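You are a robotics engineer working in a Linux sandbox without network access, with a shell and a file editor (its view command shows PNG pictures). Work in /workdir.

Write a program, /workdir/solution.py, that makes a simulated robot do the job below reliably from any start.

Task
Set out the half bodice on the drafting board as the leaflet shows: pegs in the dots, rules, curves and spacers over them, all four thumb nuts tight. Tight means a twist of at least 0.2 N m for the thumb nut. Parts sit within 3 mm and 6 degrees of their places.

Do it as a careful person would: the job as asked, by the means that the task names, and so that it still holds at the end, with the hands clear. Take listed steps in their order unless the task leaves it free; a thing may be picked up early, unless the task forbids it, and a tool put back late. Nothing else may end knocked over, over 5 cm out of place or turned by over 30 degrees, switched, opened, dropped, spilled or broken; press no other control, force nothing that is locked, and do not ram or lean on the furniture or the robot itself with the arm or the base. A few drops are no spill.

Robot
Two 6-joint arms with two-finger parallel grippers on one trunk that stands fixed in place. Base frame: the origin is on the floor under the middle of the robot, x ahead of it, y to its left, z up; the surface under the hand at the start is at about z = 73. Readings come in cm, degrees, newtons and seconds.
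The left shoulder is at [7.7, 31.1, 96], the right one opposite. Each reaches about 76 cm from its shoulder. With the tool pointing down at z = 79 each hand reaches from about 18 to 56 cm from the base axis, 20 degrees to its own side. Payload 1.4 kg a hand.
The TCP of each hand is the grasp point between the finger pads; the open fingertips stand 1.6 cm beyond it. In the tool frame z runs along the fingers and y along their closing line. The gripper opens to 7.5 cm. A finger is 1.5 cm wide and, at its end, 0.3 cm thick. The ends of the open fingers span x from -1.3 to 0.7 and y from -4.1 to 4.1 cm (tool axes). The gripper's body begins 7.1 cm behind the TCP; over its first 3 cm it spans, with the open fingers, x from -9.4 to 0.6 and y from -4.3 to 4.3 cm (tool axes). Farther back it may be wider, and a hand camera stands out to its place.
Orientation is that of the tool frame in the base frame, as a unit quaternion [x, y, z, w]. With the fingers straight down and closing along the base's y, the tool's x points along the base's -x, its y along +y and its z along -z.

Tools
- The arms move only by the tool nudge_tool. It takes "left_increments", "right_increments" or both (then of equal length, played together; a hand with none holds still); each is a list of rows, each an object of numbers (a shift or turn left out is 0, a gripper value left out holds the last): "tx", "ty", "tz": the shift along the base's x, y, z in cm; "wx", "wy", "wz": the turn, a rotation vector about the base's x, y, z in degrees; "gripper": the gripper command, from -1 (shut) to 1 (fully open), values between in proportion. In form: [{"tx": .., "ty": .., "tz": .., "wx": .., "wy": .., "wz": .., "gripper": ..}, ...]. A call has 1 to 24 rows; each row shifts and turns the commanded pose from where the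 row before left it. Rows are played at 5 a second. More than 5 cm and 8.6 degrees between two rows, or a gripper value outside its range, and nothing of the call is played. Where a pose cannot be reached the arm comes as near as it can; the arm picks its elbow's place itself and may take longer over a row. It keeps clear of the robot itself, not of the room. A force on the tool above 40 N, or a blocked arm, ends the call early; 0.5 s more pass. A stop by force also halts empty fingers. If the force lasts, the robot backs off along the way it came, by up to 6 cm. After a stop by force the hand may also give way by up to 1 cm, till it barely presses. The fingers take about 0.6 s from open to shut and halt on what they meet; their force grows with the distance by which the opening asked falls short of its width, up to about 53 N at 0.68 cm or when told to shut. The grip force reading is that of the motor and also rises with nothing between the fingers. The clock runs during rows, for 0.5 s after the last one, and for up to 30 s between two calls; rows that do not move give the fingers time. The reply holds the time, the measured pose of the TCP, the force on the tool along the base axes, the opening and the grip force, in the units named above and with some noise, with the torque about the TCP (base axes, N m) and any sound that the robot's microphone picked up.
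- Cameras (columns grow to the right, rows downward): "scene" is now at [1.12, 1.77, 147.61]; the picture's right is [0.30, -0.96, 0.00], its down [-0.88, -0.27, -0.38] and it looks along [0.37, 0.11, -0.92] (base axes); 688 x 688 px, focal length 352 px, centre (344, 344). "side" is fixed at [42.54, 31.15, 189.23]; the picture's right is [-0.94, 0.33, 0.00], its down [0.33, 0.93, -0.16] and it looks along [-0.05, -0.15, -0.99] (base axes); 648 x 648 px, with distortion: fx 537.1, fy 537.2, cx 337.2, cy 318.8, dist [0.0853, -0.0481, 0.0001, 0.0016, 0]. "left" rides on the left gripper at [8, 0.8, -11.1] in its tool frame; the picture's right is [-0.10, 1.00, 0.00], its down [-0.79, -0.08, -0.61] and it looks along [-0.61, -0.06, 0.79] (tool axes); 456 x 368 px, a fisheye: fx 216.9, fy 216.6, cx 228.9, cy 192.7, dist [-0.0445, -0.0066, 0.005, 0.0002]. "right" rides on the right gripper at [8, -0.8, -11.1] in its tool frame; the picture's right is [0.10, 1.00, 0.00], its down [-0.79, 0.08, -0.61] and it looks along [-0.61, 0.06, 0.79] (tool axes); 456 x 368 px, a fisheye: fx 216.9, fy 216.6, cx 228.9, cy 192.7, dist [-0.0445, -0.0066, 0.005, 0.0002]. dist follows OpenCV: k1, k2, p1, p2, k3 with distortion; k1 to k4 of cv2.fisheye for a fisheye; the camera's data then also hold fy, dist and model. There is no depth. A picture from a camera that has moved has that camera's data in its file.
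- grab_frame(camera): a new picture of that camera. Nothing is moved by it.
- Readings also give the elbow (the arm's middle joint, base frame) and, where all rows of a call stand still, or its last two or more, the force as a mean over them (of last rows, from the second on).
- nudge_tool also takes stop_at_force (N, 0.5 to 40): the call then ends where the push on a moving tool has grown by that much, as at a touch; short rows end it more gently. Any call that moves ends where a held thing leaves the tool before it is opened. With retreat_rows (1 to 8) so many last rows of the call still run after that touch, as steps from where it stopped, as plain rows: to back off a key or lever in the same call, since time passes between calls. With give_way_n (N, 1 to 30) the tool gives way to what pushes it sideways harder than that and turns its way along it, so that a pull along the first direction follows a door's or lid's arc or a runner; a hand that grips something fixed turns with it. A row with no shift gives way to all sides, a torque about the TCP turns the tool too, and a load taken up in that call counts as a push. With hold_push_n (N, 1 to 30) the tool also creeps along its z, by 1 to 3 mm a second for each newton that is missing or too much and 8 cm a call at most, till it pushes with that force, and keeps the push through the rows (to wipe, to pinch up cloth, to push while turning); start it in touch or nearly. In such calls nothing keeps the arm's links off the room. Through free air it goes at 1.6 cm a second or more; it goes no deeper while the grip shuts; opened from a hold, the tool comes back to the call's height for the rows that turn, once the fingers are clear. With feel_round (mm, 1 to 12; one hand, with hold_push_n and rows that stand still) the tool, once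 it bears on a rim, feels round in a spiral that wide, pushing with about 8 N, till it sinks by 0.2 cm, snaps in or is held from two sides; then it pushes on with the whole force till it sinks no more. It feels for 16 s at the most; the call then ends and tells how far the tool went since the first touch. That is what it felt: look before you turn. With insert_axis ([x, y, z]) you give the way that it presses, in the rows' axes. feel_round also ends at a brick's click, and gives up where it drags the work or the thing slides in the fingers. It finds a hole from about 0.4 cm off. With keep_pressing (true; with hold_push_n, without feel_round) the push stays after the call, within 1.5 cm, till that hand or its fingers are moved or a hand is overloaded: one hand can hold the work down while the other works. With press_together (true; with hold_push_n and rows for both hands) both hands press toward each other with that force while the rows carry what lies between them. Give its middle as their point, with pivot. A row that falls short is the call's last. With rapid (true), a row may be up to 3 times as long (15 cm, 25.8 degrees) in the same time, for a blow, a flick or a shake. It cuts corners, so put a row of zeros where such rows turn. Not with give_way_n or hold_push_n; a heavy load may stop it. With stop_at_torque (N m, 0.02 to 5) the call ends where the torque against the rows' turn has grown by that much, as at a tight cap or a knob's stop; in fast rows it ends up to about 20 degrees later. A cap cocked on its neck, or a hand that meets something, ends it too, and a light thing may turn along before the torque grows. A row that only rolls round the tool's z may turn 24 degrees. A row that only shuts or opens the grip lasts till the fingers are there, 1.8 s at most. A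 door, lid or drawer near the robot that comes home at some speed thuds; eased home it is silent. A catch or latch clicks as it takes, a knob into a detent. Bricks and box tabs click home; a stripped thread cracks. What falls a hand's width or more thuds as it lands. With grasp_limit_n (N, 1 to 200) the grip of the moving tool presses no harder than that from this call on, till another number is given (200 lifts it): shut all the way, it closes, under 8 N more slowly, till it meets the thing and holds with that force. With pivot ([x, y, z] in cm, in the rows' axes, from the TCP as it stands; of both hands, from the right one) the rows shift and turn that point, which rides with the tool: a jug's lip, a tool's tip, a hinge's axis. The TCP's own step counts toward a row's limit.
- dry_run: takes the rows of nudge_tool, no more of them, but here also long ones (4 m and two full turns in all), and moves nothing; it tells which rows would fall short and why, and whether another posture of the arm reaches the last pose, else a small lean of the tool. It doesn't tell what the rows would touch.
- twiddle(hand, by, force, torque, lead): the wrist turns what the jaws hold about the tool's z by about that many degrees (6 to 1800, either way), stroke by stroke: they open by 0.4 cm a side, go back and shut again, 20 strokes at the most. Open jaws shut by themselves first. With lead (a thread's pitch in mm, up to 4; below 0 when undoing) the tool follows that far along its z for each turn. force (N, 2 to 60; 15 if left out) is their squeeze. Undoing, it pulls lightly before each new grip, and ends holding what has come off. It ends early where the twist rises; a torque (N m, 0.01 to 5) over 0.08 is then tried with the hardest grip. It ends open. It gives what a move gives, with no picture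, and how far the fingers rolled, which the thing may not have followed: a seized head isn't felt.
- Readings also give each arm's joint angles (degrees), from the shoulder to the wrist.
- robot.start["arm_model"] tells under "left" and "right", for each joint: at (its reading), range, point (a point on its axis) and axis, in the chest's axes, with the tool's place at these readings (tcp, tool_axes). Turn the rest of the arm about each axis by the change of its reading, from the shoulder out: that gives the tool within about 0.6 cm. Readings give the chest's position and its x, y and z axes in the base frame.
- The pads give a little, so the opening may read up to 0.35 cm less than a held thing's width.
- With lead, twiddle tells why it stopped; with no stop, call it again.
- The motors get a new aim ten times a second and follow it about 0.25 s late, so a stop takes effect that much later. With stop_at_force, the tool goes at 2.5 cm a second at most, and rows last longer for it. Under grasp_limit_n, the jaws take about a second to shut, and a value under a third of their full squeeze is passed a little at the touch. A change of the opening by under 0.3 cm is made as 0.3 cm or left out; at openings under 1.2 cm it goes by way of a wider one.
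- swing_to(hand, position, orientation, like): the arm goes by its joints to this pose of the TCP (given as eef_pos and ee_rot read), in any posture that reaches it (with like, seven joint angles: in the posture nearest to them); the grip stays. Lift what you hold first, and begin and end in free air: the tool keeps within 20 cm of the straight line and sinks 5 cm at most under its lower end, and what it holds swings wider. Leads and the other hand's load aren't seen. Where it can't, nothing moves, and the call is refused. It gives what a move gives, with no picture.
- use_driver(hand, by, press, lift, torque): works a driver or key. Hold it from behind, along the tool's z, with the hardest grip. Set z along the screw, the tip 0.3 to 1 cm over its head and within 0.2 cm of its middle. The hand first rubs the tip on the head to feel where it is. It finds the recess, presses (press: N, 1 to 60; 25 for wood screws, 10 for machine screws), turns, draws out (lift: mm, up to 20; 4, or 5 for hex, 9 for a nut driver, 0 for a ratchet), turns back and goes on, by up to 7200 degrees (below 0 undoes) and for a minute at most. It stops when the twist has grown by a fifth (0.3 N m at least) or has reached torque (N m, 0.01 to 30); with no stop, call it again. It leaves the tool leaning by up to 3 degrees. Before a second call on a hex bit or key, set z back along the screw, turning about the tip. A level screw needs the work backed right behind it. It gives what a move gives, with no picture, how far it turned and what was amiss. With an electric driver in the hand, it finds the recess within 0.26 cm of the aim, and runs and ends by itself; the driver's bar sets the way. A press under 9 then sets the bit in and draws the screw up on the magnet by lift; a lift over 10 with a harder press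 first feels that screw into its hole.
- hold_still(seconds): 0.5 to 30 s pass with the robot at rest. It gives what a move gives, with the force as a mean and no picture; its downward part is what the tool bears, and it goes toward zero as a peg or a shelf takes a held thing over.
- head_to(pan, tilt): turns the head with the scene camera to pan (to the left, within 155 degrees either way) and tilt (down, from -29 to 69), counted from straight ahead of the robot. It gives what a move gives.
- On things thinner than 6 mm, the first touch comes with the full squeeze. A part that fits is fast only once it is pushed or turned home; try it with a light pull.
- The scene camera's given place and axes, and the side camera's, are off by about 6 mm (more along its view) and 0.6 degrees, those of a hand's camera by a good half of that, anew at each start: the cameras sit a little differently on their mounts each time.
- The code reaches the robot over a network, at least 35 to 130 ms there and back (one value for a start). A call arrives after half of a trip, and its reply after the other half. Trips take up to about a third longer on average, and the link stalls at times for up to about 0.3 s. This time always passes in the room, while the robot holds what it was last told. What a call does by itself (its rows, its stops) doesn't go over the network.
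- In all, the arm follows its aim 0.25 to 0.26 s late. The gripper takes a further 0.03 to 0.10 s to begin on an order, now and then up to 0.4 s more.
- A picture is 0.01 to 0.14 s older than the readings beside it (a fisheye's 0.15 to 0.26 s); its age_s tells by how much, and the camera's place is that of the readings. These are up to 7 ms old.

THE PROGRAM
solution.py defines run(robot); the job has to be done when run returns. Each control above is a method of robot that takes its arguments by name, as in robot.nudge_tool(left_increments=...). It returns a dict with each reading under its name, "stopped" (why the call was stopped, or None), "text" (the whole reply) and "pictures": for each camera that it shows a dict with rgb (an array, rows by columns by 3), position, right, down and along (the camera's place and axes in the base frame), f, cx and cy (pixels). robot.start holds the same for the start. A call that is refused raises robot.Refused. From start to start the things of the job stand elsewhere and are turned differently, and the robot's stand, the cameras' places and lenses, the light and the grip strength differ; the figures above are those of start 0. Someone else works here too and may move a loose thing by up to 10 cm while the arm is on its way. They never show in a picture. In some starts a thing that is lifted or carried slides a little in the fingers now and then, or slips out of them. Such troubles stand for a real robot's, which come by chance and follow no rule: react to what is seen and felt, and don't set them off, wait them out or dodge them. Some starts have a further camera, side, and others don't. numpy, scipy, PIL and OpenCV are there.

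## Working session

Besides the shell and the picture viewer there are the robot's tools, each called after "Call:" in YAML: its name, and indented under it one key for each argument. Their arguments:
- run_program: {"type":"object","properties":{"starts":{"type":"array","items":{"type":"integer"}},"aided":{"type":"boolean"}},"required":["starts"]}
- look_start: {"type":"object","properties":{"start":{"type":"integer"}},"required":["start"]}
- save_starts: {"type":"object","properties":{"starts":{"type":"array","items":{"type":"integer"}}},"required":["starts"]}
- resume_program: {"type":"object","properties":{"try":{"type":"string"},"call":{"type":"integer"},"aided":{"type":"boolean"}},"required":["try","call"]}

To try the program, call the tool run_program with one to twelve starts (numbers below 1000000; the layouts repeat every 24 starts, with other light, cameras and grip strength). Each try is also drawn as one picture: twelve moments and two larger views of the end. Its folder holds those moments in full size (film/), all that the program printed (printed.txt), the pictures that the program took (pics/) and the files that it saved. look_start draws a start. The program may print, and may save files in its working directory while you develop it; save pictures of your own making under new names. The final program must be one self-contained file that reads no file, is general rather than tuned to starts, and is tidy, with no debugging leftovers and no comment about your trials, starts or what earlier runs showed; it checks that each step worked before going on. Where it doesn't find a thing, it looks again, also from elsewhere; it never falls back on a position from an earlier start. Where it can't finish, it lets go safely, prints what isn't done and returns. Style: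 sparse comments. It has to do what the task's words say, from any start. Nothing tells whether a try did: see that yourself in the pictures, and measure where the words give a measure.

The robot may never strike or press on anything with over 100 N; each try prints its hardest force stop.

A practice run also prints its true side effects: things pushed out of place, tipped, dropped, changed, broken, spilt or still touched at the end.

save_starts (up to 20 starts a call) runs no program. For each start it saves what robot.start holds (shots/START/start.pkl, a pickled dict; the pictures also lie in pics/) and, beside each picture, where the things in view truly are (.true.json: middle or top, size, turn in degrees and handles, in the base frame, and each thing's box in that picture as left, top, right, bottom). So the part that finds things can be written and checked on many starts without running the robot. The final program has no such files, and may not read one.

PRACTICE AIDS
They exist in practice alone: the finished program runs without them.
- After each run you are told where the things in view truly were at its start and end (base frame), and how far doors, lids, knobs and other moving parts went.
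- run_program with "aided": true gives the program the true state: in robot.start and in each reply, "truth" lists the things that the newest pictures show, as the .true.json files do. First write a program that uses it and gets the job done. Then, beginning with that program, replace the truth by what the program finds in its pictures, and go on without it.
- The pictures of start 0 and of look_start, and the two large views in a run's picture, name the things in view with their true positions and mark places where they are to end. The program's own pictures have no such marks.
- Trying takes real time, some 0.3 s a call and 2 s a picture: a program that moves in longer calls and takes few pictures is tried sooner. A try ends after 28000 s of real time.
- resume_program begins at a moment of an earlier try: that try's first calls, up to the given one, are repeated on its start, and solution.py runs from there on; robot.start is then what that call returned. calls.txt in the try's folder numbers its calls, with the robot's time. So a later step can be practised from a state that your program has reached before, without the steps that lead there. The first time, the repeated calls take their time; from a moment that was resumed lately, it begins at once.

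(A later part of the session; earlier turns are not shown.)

```bash
cd /workdir && cat src/d_pic.py
```

```text
# ---------------------------------------------------------------- seeing

def summits(score, size, least):
    """Where the highest local peaks of a map lie, the best first."""
    peaks = np.argwhere((score == cv2.dilate(score, np.ones((size, size)))) & (score > least))
    return sorted(map(tuple, peaks), key=lambda p: -score[p])[:16]


class Picture:
    def __init__(self, data):
        self.rgb = data["rgb"].astype(np.float32)
        self.balance(self.rgb.reshape(-1, 3))
        self.f = np.array([data["f"], data.get("fy", data["f"])])
        self.c = np.array([data["cx"], data["cy"]])
        self.fisheye = np.array(data["dist"]) if data.get("model") == "fisheye" else None
        axes = Rotation.from_matrix(np.c_[data["right"], data["down"], data["along"]]).as_matrix()
        self.place = pose(axes, data["position"])
        self.open = np.zeros(self.grey.shape, np.uint8)
        self.open[4:-4, 4:-4] = 1
        if self.fisheye is not None:
            v, u = np.indices(self.grey.shape)
            self.open[np.hypot(u - self.c[0], v - self.c[1]) > 1.02 * self.f[0]] = 0

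    def balance(self, samples):
        """Take out the colour cast, given pixels that are mostly grey."""
        lit = samples[(samples.mean(1) > 30) & (samples.max(1) < 250)]
        if len(lit):
            self.rgb = self.rgb / np.median(lit / lit.mean(1, keepdims=True), 0)
        self.grey = self.rgb.mean(2)

    def bend(self, t):
        k, s = self.fisheye, t * t
        return 1 + s * (k[0] + s * (k[1] + s * (k[2] + s * k[3])))

    def project(self, X):
        if self.fisheye is None:
            return X[..., :2] / np.maximum(X[..., 2:], 1.0) * self.f + self.c
        r = np.hypot(X[..., 0], X[..., 1]) + 1e-9
        t = np.minimum(np.arctan2(r, X[..., 2]), 1.5)
        return X[..., :2] * (t * self.bend(t) / r)[..., None] * self.f + self.c

    def pixel(self, X):
        return self.project(apply(inv(self.place), X))

    @staticmethod
    def sample(image, uv):
        uv = np.atleast_2d(uv).astype(np.float32)
        return cv2.remap(image, uv.reshape(len(uv), -1, 2), None, cv2.INTER_LINEAR).reshape(uv.shape[:-1] + image.shape[2:])

    def span(self, length, z):
        """About how many pixels a length at height z covers."""
        return int(length * self.f[0] / (self.place[2, 3] - z)) | 1

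    def shows(self, X):
        return self.sample(self.open, self.pixel(X)) > 0

    def hide_hull(self, X, grow=3):
        hull = cv2.convexHull(np.rint(self.pixel(X)).astype(np.int32))
        cv2.fillConvexPoly(self.open, hull, 0)
        cv2.polylines(self.open, [hull], True, 0, 2 * grow)

    def colour(self, hue, pure=False):
        """How much of this hue each pixel holds; greys give 0. With pure, shading and neighbouring hues are left out."""
        a, b = self.rgb @ np.float32([0.707, -0.707, 0]), self.rgb @ np.float32([0.408, 0.408, -0.816])
        c, s = float(np.cos(rad(hue))), float(np.sin(rad(hue)))
        along, across = a * c + b * s, b * c - a * s
        if not pure:
            return np.maximum(along - 0.7 * np.abs(across), 0)
        below, above = (float(np.tan(rad(gap))) for gap in HUE_GAPS[hue])
        return np.maximum(along - np.maximum(across / above, -across / below), 0) / (self.grey + 15)

    def patches(self, hue, size):
        """Near 1 where this hue is at its strongest within size pixels, 0 where it is missing."""
        amount = self.colour(hue, True)
        return amount / (cv2.dilate(cv2.blur(amount, (3, 3)), np.ones((size, size))) + 0.04)

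    def dark_marks(self, size):
        closed = cv2.morphologyEx(self.grey, cv2.MORPH_CLOSE, np.ones((size, size)))
        return (closed - self.grey) / (closed + 20)

    def contrast(self):
        level = np.log(self.grey + 20)
        return np.clip(level - cv2.GaussianBlur(level, (0, 0), 3), -0.15, 0.15)

    def search(self, layers, z, area, yaws, step=0.3):
        """Slide weighted point patterns over the plane at height z. Gives the best score and pose at each place."""
        half = int(max(norm(X[:, :2], axis=1).max() for _, X, _ in layers) / step) + 2
        xs, ys = (np.arange(lo - half * step, hi + half * step, step) for lo, hi in area)
        uv = self.pixel(vec(xs[:, None], ys, z))
        seen = self.sample(self.open, uv)
        view = np.dstack([cv2.GaussianBlur(self.sample(image, uv) * seen, (0, 0), 0.7) for image, _, _ in layers])
        best = None
        for yaw in yaws:
            pattern = np.zeros((2 * half + 1, 2 * half + 1, len(layers)), np.float32)
            for k, (_, X, weights) in enumerate(layers):
                i, j = np.rint(X @ about(2, yaw)[:2].T / step + half).astype(int).T
                np.add.at(pattern, (i, j, k), weights)
            score = cv2.matchTemplate(view, pattern, cv2.TM_CCORR)
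            if best is None:
                best, turn = score, np.full(score.shape, yaw)
            turn[score > best] = yaw
            best = np.maximum(best, score)
        return [(best[i, j], flat(xs[i + half], ys[j + half], z, turn[i, j])) for i, j in summits(best, 7, -np.inf)]

    def edge_axes(self, T, X, D):
        """The pixels of an outline, and there the ways along it and outward."""
        uv = self.pixel(apply(T, X))
        t = unit(self.pixel(apply(T, X + 0.01 * D)) - uv)
        return uv, t, t[:, ::-1] * (-1, 1)

    def trace(self, image, T, X, D, reach, least, ridge=False, own=None):
        """Look across an outline for where image falls outward, for a dark line, or for any change in a colour image.

        With own, only places count where that falls outward too.
        """
        keep = self.shows(apply(T, X)) if len(X) else np.zeros(0, bool)
        X, D = X[keep], D[keep]
        if not len(X):
            return X, X[:, :2], X[:, :2], np.zeros(0, bool)
        uv, t, n = self.edge_axes(T, X, D)
        s = np.arange(-reach - 3, reach + 3.01, 0.25)
        m = len(s) - 24

        def across(values):
            profile = sum(self.sample(values, (uv + k * t)[:, None] + s[:, None] * n[:, None]) for k in (-1, 0, 1)) / 3
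            return lambda k: profile[:, 12 + k:12 + k + m]

        at = across(image)
        if ridge:
            high, low = np.minimum(at(-10), at(10)), (at(-2) + at(0) + at(2)) / 3
            score = at(-8) + at(8) - at(-2) - at(2)
        elif image.ndim == 3:
            high, low = norm(at(-6) - at(6), axis=2), 0
            score = norm(at(-3) + at(-1) - at(1) - at(3), axis=2)
        else:
            high, low = at(-6), at(6)
            score = at(-4) + at(-2) - at(2) - at(4)
        good = high - low > least[0] + least[1] * np.maximum(high, low)
        if own is not None:
            at = across(own)
            good &= at(-8) > 1.3 * at(8) + 0.03
        good[:, 1:-1] &= (score[:, 1:-1] >= score[:, :-2]) & (score[:, 1:-1] >= score[:, 2:])
        good[:, [0, -1]] = False
        i, j = np.arange(len(X)), np.argmax(good * score / (1 + (s[12:-12] / reach) ** 2), 1).clip(1, m - 2)
        a, b, c = score[i, j - 1], score[i, j], score[i, j + 1]
        off = s[12 + j] + 0.25 * np.clip((a - c) / (2 * (a - 2 * b + c) - 1e-6), -0.5, 0.5)
        return X, uv + off[:, None] * n, n, good[i, j]

    def fit(self, start, frame, doubt, edges, reaches):
        """Move a model from start till its edges lie on the picture's.

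        doubt: how far it may turn about and shift along the axes of frame. Gives the pose, the share of the
        visible edge points that agree, and their number.
        """
        T, total, prior = start, np.zeros(6), 1 / np.square(doubt)
        for reach in reaches:
            X, U, n, found = joined(edges(T, reach))
            if found.sum() < 6:
                return start, 0.0, 0
            for _ in range(3):
                P = apply(T, X)
                uv = self.pixel(P)
                r = np.sum((uv - U) * n, 1)
                G = np.stack([np.sum((self.pixel(P + 1e-3 * e) - uv) * n, 1) * 1e3 for e in frame[:3, :3].T], 1)
                J = np.c_[np.cross(apply(inv(frame), P), G), G]
                w = found / (1 + (r / (0.4 * reach)) ** 2) ** 2 / (0.45 * reach) ** 2
                H = J.T @ (J * w[:, None]) + np.diag(prior)
                total -= np.linalg.solve(H, J.T @ (w * r) + prior * total)
                T = frame @ pose(rot(total[:3]), total[3:]) @ inv(frame) @ start
        agree = found & (np.abs(r) < 0.8)
        return T, agree.mean(), int(agree.sum())

    def fit_board(self, start, frame, doubt, reaches):
        white = self.rgb.min(2)

        def edges(T, reach):
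            eye = apply(inv(T), self.place[:3, 3])
            X, D = BOARD_RIM
            sheer = np.sum((eye - X) * np.cross(D, UP), 1) < 0
            return [self.trace(white, T, *LINES, reach, (4, 0.1), ridge=True),
                    self.trace(white, T, DOT_RIMS[0], -DOT_RIMS[1], min(reach, 3), (8, 0.25)),
                    self.trace(white, T, X[sheer], D[sheer], reach, (4, 0.1))]

        return self.fit(start, frame, doubt, edges, reaches)

    def fit_part(self, shape, start, frame, doubt, reaches, floor=0):
        own = None if shape is SPACER else self.colour(shape.hue, True)

        def edges(T, reach):
            eye = apply(inv(T), self.place[:3, 3])
            X, D = shape.silhouette(eye)
            shown = apply(T, X)[:, 2] > floor
            X, D = X[shown], D[shown]
            if shape is SPACER:
                return [self.trace(self.grey, T, X, -D, min(reach, 2.5), (5, 0.1)),
                        self.trace(self.grey, T, *shape.wall_top(eye), min(reach, 2), (12, 0.25)),
                        self.trace(self.rgb, T, *shape.hole_rims(), min(reach, 2), (12, 0))]
            if reach > 3:
                return [self.trace(own, T, X, D, reach, (0.04, 0.25))]
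            holes = [] if shape is PEG else [self.trace(self.rgb, T, *shape.hole_rims(), reach, (12, 0))]
            return [self.trace(self.rgb, T, X, D, reach, (10, 0), own=own)] + holes

        return self.fit(start, frame, doubt, edges, reaches)

    def find_board(self, yaws):
        X, D = BOARD_RIM
        out = 0.6 * np.cross(D, UP)
        marks = np.vstack([LINES[0], np.repeat(list(PINS.values()), 8, 0)])
        layers = [(self.dark_marks(7), marks, 3 / len(marks)),
                  (4 * self.contrast(), np.vstack([X - out, X + out]), np.repeat([1, -1], len(X)) / len(X))]
        return self.search(layers, TOP, ((18, 58), (-20, 50)), yaws)[0][1]

    def aim_at_board(self, board):
        """Turn the camera by a few degrees so that the board's lines fall on dark lines of the picture."""
        dark = (self.dark_marks(7) > 0.2) & (cv2.dilate(self.grey, np.ones((5, 5))) > 90) & (self.open > 0)
        nearness = np.exp(-cv2.distanceTransform((~dark).astype(np.uint8), cv2.DIST_L2, 3) ** 2 / 18)
        turns = rot(rad(grid(np.arange(-9, 9.1, 0.75), np.arange(-9, 9.1, 0.75), np.arange(-6, 7, 2))))
        P = apply(inv(self.place) @ board, LINES[0][::2])
        score = self.sample(nearness, self.project(P @ turns)).sum(1)
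        self.place = self.place @ pose(turns[score.argmax()])

    def fingertip(self, tool, opening, side):
        """The pixel of a finger's front corner, where it stands against something bright."""
        tip, root = self.pixel(apply(tool, [fingertip(opening, side), (0.2, side * (opening / 2 + 0.3), -1.3)]))
        way = unit(tip - root)
        along, across = np.arange(-22, 14, 0.25), np.arange(-14, 14, 0.25)
        uv = tip + along[:, None, None] * way + across[:, None] * way[::-1] * (-1, 1)
        patch = self.sample(self.grey, uv)
        dark, bright = np.percentile(patch[:24], 10), np.median(patch[-60:])
        labels = cv2.connectedComponents((patch < (dark + bright) / 2).astype(np.uint8))[1]
        finger = labels == np.bincount(labels[:8].ravel(), labels[:8].ravel() > 0).argmax()
        end = np.flatnonzero(finger.any(1))[-1]
        if bright < 1.8 * dark or not 30 < end < len(along) - 4 or finger[end - 6].sum() > 28:
            return None
        return uv[end, 0] + (np.nonzero(finger[end - 8:end + 1])[1].mean() * (uv[0, 1] - uv[0, 0]))


def fingertip(opening, side):
    return vec(0.62, side * (opening / 2 + 0.1), 1.55)
```

```bash
cd /workdir && cat src/e_arm.py
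```

```text
# ---------------------------------------------------------------- moving

# What the readings miss: joint offsets, sag under gravity, the foot's lean and place, the camera's mount.
USUAL_ERRORS = np.r_[np.zeros(6), 0.006, 0.018, 0.14, np.zeros(11)]
DOWN = np.eye(6)[1]
ERROR_SPREAD = np.r_[rad([0.8, 1, 1.2, 3, 1.5, 3]), 0.004, 0.012, 0.07, rad([0.4, 0.7]), 1.5, 1, 0.7, rad([0.35] * 3), 0.3, 0.3, 0.6]


class Arm:
    """One arm: its readings, a calibrated model of where it truly is, and aims that take up its joints' friction."""

    def __init__(self, robot, hand):
        self.robot, self.hand = robot, hand
        start = robot.start
        self.side = 1 if hand == "left" else -1
        self.foot = np.array(start["arm_model"][hand]["point"][0]) * (1, 1, 0) + start["chest position"]
        self.q = np.zeros(6)
        self.read(start)
        self.aim = self.reading
        self.given_mount = inv(self.reading) @ Picture(start["pictures"][hand]).place
        self.set_errors(USUAL_ERRORS)
        self.bias, self.wrist_lag = np.zeros(6), FRICTION.copy()
        self.parked, self.astray, self.load, self.gripped = False, False, None, None

    def read(self, reply):
        h, s = self.hand, -self.side
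        self.reply = reply
        self.opening = reply[h + "_gripper_width"]
        self.reading = pose(Rotation.from_quat(reply[h + "_ee_rot"]).as_matrix(), reply[h + "_eef_pos"])
        q = rad((np.array(reply[h + "_joint angles"])[[0, 1, 3, 4, 5, 6]] - (0, 0, 0, 0, 90, 0)) * (s, 1, 1, 1, s, s))
        J = jacobian(q, np.zeros((1, 3)))[0]
        miss = self.reading[:3, 3] - self.foot - chain(q)[2][:3, 3]
        q += J.T @ np.linalg.solve(J @ J.T + 100 * np.eye(3), miss)
        self.q = np.clip(self.q, q - BACKLASH, q + BACKLASH)

    def set_errors(self, x):
        self.errors = x
        self.stand = pose(rot([x[9], x[10], 0]), self.foot + x[11:14])
        self.mount = self.given_mount @ pose(rot(x[14:17]), x[17:20])

    def sag(self, q):
        axes, places, T = chain(q)
        shoulder, elbow, wrist = (places[..., j, :] for j in (1, 2, 3))
        masses = [(shoulder + elbow) / 2, elbow, wrist, T[..., :3, 3] - 11 * T[..., :3, 2] - 4 * T[..., :3, 0]]
        out = self.errors[:6] + 0 * q
        for j, weights in ((1, (1.0, 0.8, 1.1, 0.9)), (2, (0, 0, 1.1, 0.9)), (3, (0, 0, 0, 0.9))):
            lever = sum(w * (m - places[..., j, :]) for w, m in zip(weights, masses))
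            out[..., j] += self.errors[5 + j] * np.sum(np.cross(UP, lever) * axes[..., j, :], -1) / 100
        return out

    def true(self, q):
        return self.stand @ chain(q + self.sag(q))[2]

    def solve(self, T, rounds=3):
        q = exact = unchain(inv(self.stand) @ T)
        for _ in range(rounds):
            q = exact - self.sag(q)
        return q

    @property
    def tool(self):
        return self.true(self.q)

    def calibrate(self, views, board, board_doubt):
        """Fit the errors to views of the board and of the fingertips, some of them in touch with the board.

        Gives the board's pose and how many views agree.
        """
        Q, seen = np.array([v.q for v in views]), np.array([v.board for v in views])
        tips = [(fingertip(v.opening, side), uv) for v in views for side, uv in v.tips if uv is not None]
        usual = np.r_[USUAL_ERRORS, board[:2, 3], yaw_of(board)]
        spread = np.r_[ERROR_SPREAD, board_doubt, board_doubt, board_doubt / 80]

        def misses(x):
            self.set_errors(x[:-3])
            D = inv(self.true(Q) @ self.mount) @ flat(x[-3], x[-2], TOP, x[-1]) @ inv(seen)
            at_tips = [(views[0].project(apply(inv(self.mount), X)) - uv) / 0.5 for X, uv in tips]
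            touches = [lowest_corner(inv(self.mount @ v.board), v.opening) / 0.04 for v in views if v.touching]
            return np.concatenate([D[:, :3, 3].ravel() / 0.05, deg(rotvec(D[:, :3, :3])).ravel() / 0.1, *at_tips, touches])

        def costs(z):
            m = misses(usual + z * spread)
            drift = (self.true(Q) - chain(Q)[2])[:, :3, 3].mean(0) - self.foot
            return np.r_[np.sign(m) * 2 * np.sqrt(np.log1p(m * m / 4)), z, drift / 0.5]

        x = usual + spread * least_squares(costs, (np.r_[self.errors, usual[-3:]] - usual) / spread).x
        agree = norm(misses(x)[:3 * len(views)].reshape(-1, 3), axis=1) < 4
        return flat(x[-3], x[-2], TOP, x[-1]), agree.sum()

    def send(self, aims, opening=None, regrip=None, **options):
        """Play joint aims; with regrip the jaws open that wide for them and shut again. False if the robot stopped on the way."""
        rows, stride = [], 3 if options.get("rapid") else 1
        for A in shift(self.foot) @ chain(np.asarray(aims))[2]:
            step = np.r_[A[:3, 3] - self.aim[:3, 3], deg(rotvec(A[:3, :3] @ self.aim[:3, :3].T))]
            n = int(max(norm(step[:3]) / 4.9, norm(step[3:]) / 8.5) / stride) + 1
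            step = np.round(step / n, 2)
            rows += [dict(zip(("tx", "ty", "tz", "wx", "wy", "wz"), map(float, step))) for _ in range(n)]
            self.aim = pose(rot(n * rad(step[3:])) @ self.aim[:3, :3], self.aim[:3, 3] + n * step[:3])
        if opening is not None:
            rows[0]["gripper"] = float(np.clip(opening / 3.75 - 1, -1, 1))
        if regrip is not None:
            rows = [{"gripper": regrip / 3.75 - 1}, *rows, {"gripper": -1.0}]
        for k in range(0, len(rows), 24):
            reply = self.robot.nudge_tool(**{self.hand + "_increments": rows[k:k + 24]}, **options)
            cut_short = bool(reply["stopped"]) or "out of reach" in reply["text"]
            if cut_short:
                note("SHORT", k, len(rows), [l for l in reply["text"].split("\n") if not l.startswith(("left_", "right_", "chest", "head", "time"))], deg(self.q).round())  #D
                break
        self.read(reply)
        if cut_short:
            self.aim, self.astray = self.reading, True
        return not cut_short

    def find_aim(self):
        """After a call was cut short the commanded pose is only roughly known: set it anew."""
        goal = lift(0.5) @ self.reading
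        try:
            self.read(self.robot.swing_to(hand=self.hand, position=goal[:3, 3].tolist(),
                                          orientation=Rotation.from_matrix(goal[:3, :3]).as_quat().tolist()))
            self.aim, self.astray = goal, False
        except self.robot.Refused:
            pass

    def follow(self, path, rest=2, free=True, **options):
        """Play joint targets, each aim leading its joint by the friction in the direction it travels."""
        at, run, aims = self.q, np.zeros(6), []
        for q in path:
            step = np.where(np.abs(q - at) > rad(0.06), q - at, 0)
            at, run = at + step, np.where(step * run < 0, 0, run) + step
            aims.append(q + self.bias + np.sign(run) * FRICTION)
            self.q = np.clip(self.q, q - rad(0.7), q + rad(0.7))
        done = self.send(aims + aims[-1:] * rest, **options)
        if done and rest and free:
            self.bias += 0.5 * (np.abs(run) > rad(1.2)) * np.clip(path[-1] - self.q, -rad(0.8), rad(0.8))
            self.bias = self.bias.clip(-rad(2), rad(2))
        return done

    def line(self, T, speed=2.0, **options):
        A = self.tool
        span = max(norm(T[:3, 3] - A[:3, 3]), deg(norm(rotvec(T[:3, :3] @ A[:3, :3].T))) / 3) / speed
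        return self.follow(self.solve(between(A, T, eased(int(1.5 * span) + 2))), **options)

    def hold(self, rows=2, **options):
        """Stand still with the aims in the middle of the friction."""
        return self.send([self.q + self.bias] * rows, **options)

    def arc_misses(self, q, points, targets):
        """By how much points of the tool's frame would pass their targets if the shoulder alone lowered them."""
        for _ in range(2):
            way = jacobian(q, points)[:, :, 1]
            off = apply(self.true(q), points) - targets
            turn = -off[:, 2:] / way[:, 2:]
            q = q + DOWN * turn.mean()
        return (off + way * turn)[:, :2]

    def wrist_step(self, points, targets):
        """The wrist's turns that mend those misses, how far each moves the points, and how far all together do."""
        miss = self.arc_misses(self.q, points, targets).ravel()
        J = np.stack([self.arc_misses(self.q + 1e-3 * e, points, targets).ravel() - miss for e in np.eye(6)[3:]], 1) * 1e3
        step = -np.linalg.solve(J.T @ J + np.diag([1, 1, 1 if len(points) > 1 else 1e4]), J.T @ miss)
        return step, norm((J * step).reshape(-1, 2, 3), axis=1).max(0), norm((J @ step).reshape(-1, 2), axis=1).max()

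    def trim(self, points, targets, within):
        """Mend the misses by the wrist. A joint sticks under a small step, so it backs off and lands anew till it is right."""
        for _ in range(12):
            step, effects, miss = self.wrist_step(points, targets)
            if miss < within or np.abs(step).max() > rad(2):
                break
            moving = np.r_[0, 0, 0, effects >= min(0.65 * within, effects.max())]
            goal = self.q + moving * np.r_[0, 0, 0, step]
            back, home = goal + self.bias - moving * (FRICTION + rad(2.2)), goal + self.bias + moving * self.wrist_lag
            self.q = self.q - moving * rad(3)
            self.send([back, back, home, home, home])
            self.wrist_lag += 0.3 * moving * np.clip(goal - self.q, -rad(0.5), rad(0.5))

    def dip(self, point, z, force=4.0):
        """Lower a point of the tool's frame to height z by the shoulder alone, pressing lightly. Gives its height."""
        lever = -jacobian(self.q, [point])[0, 2, 1]
        spare = force * lever / STIFFNESS[1]
        height = apply(self.tool, point)[2]
        for _ in range(6):
            turn = max(min((height - z) / lever, spare + 0.4 / lever), spare)
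            self.follow(self.q + np.outer((0.4, 0.7, 1), DOWN * turn), rest=1, free=False)
            before, height = height, apply(self.tool, point)[2]
            if height < z + 0.15 or height > before - 0.07:
                break
        return height

    def touch(self, z):
        """Set the fingertips down lightly on a surface at about height z. False if they meet nothing there."""
        corners = finger_points(self.opening, FINGER[:1])
        corner = corners[apply(self.tool, corners)[:, 2].argmin()]
        return abs(self.dip(corner, z - 0.7, force=2.5) - z) < 0.5

    def rock(self, point, sideways, down=3.0):
        """Press a point of the tool's frame down, and push it to and fro with the wrist in four directions."""
        J = jacobian(self.q, [point])[0]
        ways = apply(flat(0, 0, 0, yaw_of(self.tool)), [(1, 0, 0), (0, 1, 0), (0.7, 0.7, 0), (-0.7, 0.7, 0)])
        forces = sideways * np.array([0.6, 1, 0.3, -0.3, -1, -0.6])[:, None] * ways[:, None] - down * UP
        leads = forces.reshape(-1, 3) @ J / STIFFNESS
        self.send(self.q + self.bias + leads + np.sign(leads) * FRICTION * (0, 1, 0, 1, 1, 1))

    def look(self):
        picture = Picture(self.robot.grab_frame(camera=self.hand)["pictures"][self.hand])
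        tool = self.tool
        picture.q, picture.opening, picture.place = self.q, self.opening, tool @ self.mount
        picture.whole = picture.open.copy()
        for side in (-1, 1):
            for k in (0, 4, 6):
                picture.hide_hull(apply(tool, finger_points(self.opening, FINGER[k:k + (5 if k == 0 else 3)], [side])), 2)
        picture.hide_hull(apply(tool, np.vstack([HOUSING * (1, 1.3, 1), grid((-8, 0), (-4, 4), (-20,))])))
        return picture
```

```bash
cd /workdir && cat src/f_table.py
```

```text
# ---------------------------------------------------------------- what stands where

WORK_AREA = ((14, 82), (-55, 84))
LEAFLET = box(6.0, 22.0) + (5.2, 0, 0)
LEAFLET_TOP = TABLE + 36
CARRY = TOP + 6.0


class Thing:
    def __init__(self, name, shape, pose=None):
        self.name, self.shape, self.pose = name, shape, pose
        self.lifted, self.place = False, None


class Relief:
    """Heights of everything on the table, also widened by some margins."""
    STEP, CORNER, MARGINS = 0.2, np.array([-30.0, -90.0]), (0.2, 0.4, 0.6, 1.2)

    def __init__(self, solids):
        z = np.full((650, 1000), TABLE, np.float32)
        for outline, top in sorted(solids, key=lambda solid: solid[1]):
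            cells = np.rint(((outline[:, :2] - self.CORNER) / self.STEP - 0.5)[:, ::-1] * 16).astype(np.int32)
            cv2.fillPoly(z, [cells], float(top), shift=4)
        sizes = [2 * round(m / self.STEP) - 1 for m in self.MARGINS]
        self.maps = [cv2.dilate(z, cv2.getStructuringElement(cv2.MORPH_ELLIPSE, (s, s))) for s in sizes]

    def depth(self, X, level):
        """How deep the deepest of each set of points lies in something."""
        cell = ((X[..., :2] - self.CORNER) / self.STEP).astype(int)
        return (self.maps[level][cell[..., 0].clip(0, 649), cell[..., 1].clip(0, 999)] - X[..., 2]).max(-1)

    def crowding(self, T, opening):
        """What it costs to have the hand at each of the poses T; infinite where it would touch something."""
        tips, roots = apply(T, finger_points(opening, FINGER[:5])), apply(T, finger_points(opening, FINGER[5:]))
        body = apply(T, BODY)
        hit = (self.depth(tips, 0) > 0.25) | (self.depth(roots, 2) > -0.2) | (self.depth(body, 2) > -0.5)
        tight = 4.0 * (self.depth(tips, 1) > 0.25) + 1.5 * (self.depth(tips, 2) > 0.25)
        tight += 2.0 * (self.depth(roots, 3) > -0.5) + 2.0 * (self.depth(body, 3) > -1.5)
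        room = off_plate(np.concatenate([roots, body], -2))
        return np.where(hit | (room < 0.3), np.inf, tight + 4 * np.maximum(1.8 - room, 0) ** 2)


def off_plate(X, under=-np.inf):
    """How far each set of points keeps from the plate that the arms stand on."""
    x, y, z = np.moveaxis(X, -1, 0)
    return np.where(z > under, np.max([x - PLATE_X, np.abs(y) - PLATE_Y, z - PLATE_Z[1]], 0), np.inf).min(-1)


def hide_thing(picture, shape, T, margin=0.3):
    X = apply(T, shape.core)
    sizes = 1.2 * picture.f[0] * (shape.width / 2 + margin) / norm(X - picture.place[:3, 3], axis=1)
    for uv, size in zip(np.rint(picture.pixel(X)).astype(int), sizes):
        cv2.circle(picture.open, uv.tolist(), int(size) + 2, 0, -1)


def hide_prism(picture, outline, low, high):
    X = resample(outline, 2.0)[0] * (1, 1, 0)
    picture.hide_hull(np.vstack([X + low * UP, X + high * UP]), 1)


def band(X, D, inside, outside):
    """Points just inside an outline, which count for it, and just outside, which count against it."""
    out = np.cross(D, UP)
    return np.vstack([X - inside * out, X + outside * out]), np.repeat([1, -1], len(X)) / len(X)


def find_slabs(picture, shape, area, z):
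    """Scores and poses of where such a rule or curve may lie at height z, the best first."""
    X, weights = band(shape.outline, shape.ways, 0.45, 0.7)
    layers = [(np.minimum(picture.patches(shape.hue, picture.span(5, z)) / 0.6, 1) - 0.5, X, weights)]
    yaws = rad(np.arange(0, 180 if shape.reversible or shape.lopsided else 360, 3))
    return [(score, levelled(T, z)) for score, T in picture.search(layers, z + 0.7 * THICK, area, yaws) if score > 0.3]


def find_discs(picture, shape, area, z):
    """The same for a nut or a spacer, which has to stand out from the ground on nearly all sides."""
    step, radius = 0.15, shape.width / 2
    xs, ys = (np.arange(lo - 3, hi + 3, step) for lo, hi in area)
    uv = picture.pixel(vec(xs[:, None], ys, z + 0.6 * shape.height))
    if shape is SPACER:
        image = -np.log(picture.rgb.max(2) + 10) - 0.5 * np.ptp(picture.rgb, axis=2) / (picture.grey + 15)
    else:
        image = picture.patches(GOLD, picture.span(5, z))
    view, seen = cv2.GaussianBlur(picture.sample(image, uv), (0, 0), 1.3), picture.sample(picture.open, uv) > 0
    steps = []
    for way in ring(0, 1, 16)[0][:, :2]:
        inner, outer = (-np.rint(way * r / step).astype(int) for r in (0.62 * radius, radius + 0.75))
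        steps.append((np.roll(view, inner, (0, 1)) - np.roll(view, outer, (0, 1))) * np.roll(seen, inner, (0, 1)))
    score = cv2.GaussianBlur(np.sort(np.minimum(steps, 0.7), 0)[2:8].mean(0), (0, 0), 1)[20:-20, 20:-20]
    return [(score[i, j], shift((xs[i + 20], ys[j + 20], z))) for i, j in summits(score, 21, 0.15)]


def find_leaflet(picture, board):
    y = np.arange(-25, 25.1, 0.5)
    weights = np.where(np.abs(y) < 21.3, 1.0, -1.0) / len(y)
    layers = [(picture.contrast(), np.vstack([vec(0.5, y, 0), vec(-0.7, y, 0)]), np.r_[weights, -weights])]
    return picture.search(layers, TABLE, ((board[0, 3] + 19, 78), (-20, 50)), rad(np.arange(-24, 25, 1.5)))[0][1]


def find_rack(picture):
    X, weights = band(*resample(RACK, 0.4), 0.6, 1.3)
    layers = [(np.minimum(picture.colour(WOOD, True) / 0.13, 1) - 0.5, X, weights)]
    score, T = picture.search(layers, RACK_TOP - 0.6, WORK_AREA, rad(np.arange(0, 180, 2)))[0]
    return levelled(T, TABLE) if score > 0.35 else None


def polar(arm, T):
    """A tool pose as reach, heading, height, yaw from that heading, tilt and roll."""
    x, y, z = T[:3, 3] - arm.foot * (1, 1, 0)
    heading = np.arctan2(y, x)
    yaw, pitch, roll = Rotation.from_matrix(T[:3, :3] @ about(1, np.pi)).as_euler("ZYX")
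    return np.array([np.hypot(x, y), heading, z, wrap(yaw - heading), -pitch, roll])


def from_polar(arm, c):
    r, heading, z, yaw, tilt, roll = np.moveaxis(np.asarray(c, float), -1, 0)
    R = about(2, heading + yaw) @ about(1, -tilt) @ about(0, roll) @ about(1, np.pi)
    return pose(R, vec(r * np.cos(heading), r * np.sin(heading), z) + arm.foot * (1, 1, 0))


class Table:
    """The robot's knowledge of the table, and its ways of moving and looking over it."""

    def __init__(self, robot):
        self.robot = robot
        self.arms = [Arm(robot, "left"), Arm(robot, "right")]
        self.board = self.leaflet = self.rack = None
        self.scene_error = np.eye(4)
        self.things = []

    def relief(self, without=None):
        solids = []
        if self.board is not None:
            solids += [(apply(self.board, BOARD), TOP), (apply(self.leaflet, LEAFLET), LEAFLET_TOP)]
            solids += [(apply(self.board, PEG.outline + STUDS[s]), TOP + STUD_HEIGHT[s]) for s in STUDS]
        if self.rack is not None:
            solids.append((apply(self.rack, RACK), RACK_TOP))
        for thing in self.things:
            if thing is not without and thing.pose is not None:
                X = apply(thing.pose, thing.shape.outline + thing.shape.height * UP)
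                solids.append((X, X[:, 2].max()))
        return Relief(solids)

    def travel(self, arm, T, opening=None):
        """Swing round the arm's foot to T, drawing in or rising where something is in the way."""
        for other in self.arms:
            if other is not arm and not other.parked and not arm.parked is None:
                self.park(other)
        arm.parked = False
        if arm.astray:
            arm.find_aim()
        a, b = polar(arm, arm.tool), polar(arm, T)
        relief = self.relief(arm.load and arm.load[0])
        fingers = finger_points(max(arm.opening, opening or 0), FINGER[::2])
        carried = fingers[:1] if arm.load is None else apply(arm.load[1], arm.load[0].shape.outline[::3])
        t = np.linspace(0, 1, 41)[:, None]
        hump = np.minimum(1, 4 * np.minimum(t, 1 - t))
        options = []
        for inward, upward in ((0, 0), (0, 3), (4, 1), (-4, 1), (8, 2), (0, 8), (-8, 4), (14, 4), (8, 10), (20, 8)):
            s = t if inward == upward == 0 else np.clip(1.3 * t - 0.15, 0, 1)
            path = from_polar(arm, a + s * (b - a) + np.sin(hump * np.pi / 2) * (-inward, 0, upward, 0, 0, 0))
            hand, load = apply(path, np.vstack([fingers, BODY])), apply(path, carried)
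            faults = np.maximum(-slack(arm.solve(path, 1)), 0) + np.maximum(relief.depth(hand, 3) + 1.0, 0)
            faults += np.maximum(relief.depth(load, 3) + 1.0, 0)
            faults += np.maximum(1.2 - np.minimum(off_plate(hand), off_plate(load, PLATE_Z[0] - 1.3)), 0)
            options.append((faults[2:-2].sum() + 0.01 * len(options), path))
            if options[-1][0] < 0.2:
                break
        q = arm.solve(min(options, key=lambda option: option[0])[1])
        strides = np.abs(deg(np.diff(q, axis=0))) / (4.5, 4.5, 6, 6, 6, 7)
        s = np.r_[0, np.cumsum(strides.max(1) + 1e-6)]
        at = s[-1] * eased(int(1.4 * s[-1]) + 3)
        if not arm.follow(np.stack([np.interp(at, s, joint) for joint in q.T], 1), opening=opening):
            raise Trouble(f"the {arm.hand} arm was stopped on its way: {arm.reply['stopped']}")

    def park(self, arm):
        arm.parked = None
        self.travel(arm, from_polar(arm, (29, arm.side * rad(85), 97, 0, 0, 0)))
        arm.parked = True

    def scene(self):
        for arm in self.arms:
            if not arm.parked:
                self.park(arm)
        picture = Picture(self.robot.grab_frame(camera="scene")["pictures"]["scene"])
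        picture.place = picture.place @ self.scene_error
        u, v = picture.pixel(grid(range(22, 58), range(-35, 65), [TABLE])).astype(int).clip(0, len(picture.grey) - 1).T
        picture.balance(picture.rgb[v, u])
        hide_prism(picture, box(PLATE_X, PLATE_Y), *PLATE_Z)
        return picture

    def hide_known(self, picture, without=None, only_placed=False):
        for thing in self.things:
            if thing is not without and thing.pose is not None and (thing.place is not None or not only_placed):
                hide_thing(picture, thing.shape, thing.pose)

    def see_board(self, picture, wide=False):
        """The board's pose as this hand picture shows it, and how many edge points agree; None if it is not made out."""
        camera = picture.place
        frame = shift(camera[:3, 3] + 14 * camera[:3, 2])
        doubt, reaches = np.r_[[rad(0.3)] * 3, 0.4, 0.4, 0.15], (7, 4, 2, 1.5)
        if wide:
            picture.aim_at_board(self.board)
            doubt, reaches = np.r_[[rad(4)] * 3, 2, 2, 2], (10, 8, 6, 4, 2, 1.5)
        T, share, count = picture.fit_board(self.board, frame, doubt, reaches)
        T, picture.place = camera @ inv(picture.place) @ T, camera
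        picture.quality = share, count  #D
        enough = count > 90 and share > 0.6 if wide else count > 11 and share > 0.5
        return T if enough else None, count

    def board_in_view(self, arm, T):
        """How much of the board's drawing the hand camera sees from each of the tool poses T."""
        X = apply(inv(T @ arm.mount) @ self.board, LINES[0][::4])
        uv = Picture(self.robot.start["pictures"][arm.hand]).project(X)
        return ((norm(uv - (228, 140), axis=-1) < 170) & (np.abs(uv[..., 1] - 110) < 100) & (norm(X, axis=-1) < 38)).mean(1)

    def viewpoints(self, arm, count):
        """Poses, as unlike as can be, from which the hand camera sees much of the board."""
        n, rng = 6000, np.random.default_rng(0)
        T = from_polar(arm, rng.uniform((22, -1.1, 84, -1.8, -0.25, 0), (60, 1.3, 91, 1.8, 0.65, 0), (n, 6)))
        q, seen, hand = arm.solve(T, 1), self.board_in_view(arm, T), apply(T, BODY)
        free = (slack(q) > 4) & (self.relief().depth(hand + (4, 0, 0), 3) < -6) & (hand[..., 0].min(1) > PLATE_X + 1)
        good = np.flatnonzero(free & (seen >= min(0.5, np.sort(seen[free])[-60])))
        chosen = [good[np.argmax(seen[good] + 0.02 * T[good, 2, 3] - 0.2 * np.abs(q[good, 5]))]]
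        spread = q[good] * (1, 2, 1, 2, 2, 1)
        while len(chosen) < count:
            gaps = norm(spread[:, None] - q[chosen] * (1, 2, 1, 2, 2, 1), axis=2).min(1)
            chosen.append(good[gaps.argmax()])
        return T[chosen]

    def touching_poses(self, arm):
        """Two poses with the fingertips on the bare board and much of its drawing in view."""
        x, y, yaw = grid(np.arange(-16, 20, 3), np.arange(-9, 13, 3), rad(np.arange(0, 360, 20))).T
        T = self.board @ flat(x, y, 0, yaw) @ hand_over(rad(10))
        costs = pose_costs(arm, self.relief(), T, 4.0) - 8 * self.board_in_view(arm, T)
        first = T[costs.argmin()]
        return first, T[(costs + 10 * (norm((T - first)[:, :3, 3], axis=1) < 5)).argmin()]

    def view_board(self, arm, touching=False):
        view = arm.look()
        seen, _ = self.see_board(view, wide=True)
        if seen is None:
            return []
        view.board, view.touching = inv(view.place) @ seen, touching
        view.tips = [(side, view.fingertip(arm.tool, view.opening, side)) for side in (-1, 1) if not touching]
        return [view]

    def calibrate(self, arm, board_doubt):
        views, agree = [], 0
        for k, T in enumerate(self.viewpoints(arm, 18)):
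            self.travel(arm, T, opening=(7.5, 2.5)[k % 2])
            arm.hold()
            views += self.view_board(arm)
            if views:
                board, agree = arm.calibrate(views, self.board, board_doubt)
            if agree >= 10:
                break
        if agree < 6:
            raise Trouble(f"the {arm.hand} hand's camera does not make out the board")
        given, self.board = self.board, board
        for T in self.touching_poses(arm):
            self.travel(arm, lift(6) @ T, opening=2.5)
            arm.line(lift(0.4) @ T)
            touching = arm.touch(TOP)
            views += self.view_board(arm, touching)
            note("touch", touching, lowest_corner(arm.tool, arm.opening) - TOP, lowest_corner(inv(arm.mount @ views[-1].board), arm.opening), views[-1].quality)  #D
            arm.line(lift(6) @ T, rest=0)
        self.board = arm.calibrate(views, given, board_doubt)[0]
        note("calibrated", [lowest_corner(inv(arm.mount @ v.board), v.opening).round(3) for v in views if v.touching], deg(arm.errors[:6]), arm.errors[17:])  #D

    def move_board(self, board):
        self.board = levelled(board, TOP)
        for thing in self.things:
            if thing.place is not None:
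                thing.pose = self.board @ thing.place.pose

    def follow_board(self, picture):
        """Check in a head picture whether the board has been pushed. True if so."""
        everything = picture.open.copy()
        self.hide_known(picture, only_placed=True)
        doubt = (1e-4, 1e-4, 0.03, 0.5, 0.5, 1e-3)
        fits = [picture.fit_board(self.board, self.board, doubt, (4, 3, 2, 1.5))]
        picture.open = everything
        if fits[0][1] < 0.6:
            guess = picture.find_board(yaw_of(self.board) + rad(np.arange(-40, 41, 2)))
            fits += [picture.fit_board(start, start, doubt, (4, 3, 2, 1.5)) for start in (guess, self.board)]
            fits = fits[1:2] if fits[1][2] > 1.3 * fits[2][2] + 10 else fits[:0]
        note("follow", [f[1:] for f in fits], [norm(apply(f[0], BOARD) - apply(self.board, BOARD), axis=1).max() for f in fits])  #D
        moved = bool(fits) and norm(apply(fits[0][0], BOARD) - apply(self.board, BOARD), axis=1).max() > 0.7
        if moved:
            self.move_board(fits[0][0])
        return moved

    def survey(self):
        """Find the board and the leaflet, calibrate both arms and the head camera on the board."""
        picture = self.scene()
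        self.board = picture.find_board(rad(np.arange(0, 360, 2)))
        self.leaflet = find_leaflet(picture, self.board)
        doubt = (1e-4, 1e-4, 0.03, 0.5, 0.5, 1e-3)
        self.board = levelled(picture.fit_board(self.board, self.board, doubt, (4, 3, 2, 1.5))[0], TOP)
        self.calibrate(self.arms[0], 1.0)
        self.calibrate(self.arms[1], 0.02)
        doubt = np.r_[[rad(0.6)] * 3, 0.6, 0.6, 0.9]
        seen = picture.fit_board(self.board, picture.place, doubt, (8, 6, 4, 2, 1.5))[0]
        self.scene_error = inv(picture.place) @ self.board @ inv(seen) @ picture.place
        picture.place = picture.place @ self.scene_error
        self.leaflet = find_leaflet(picture, self.board)
```

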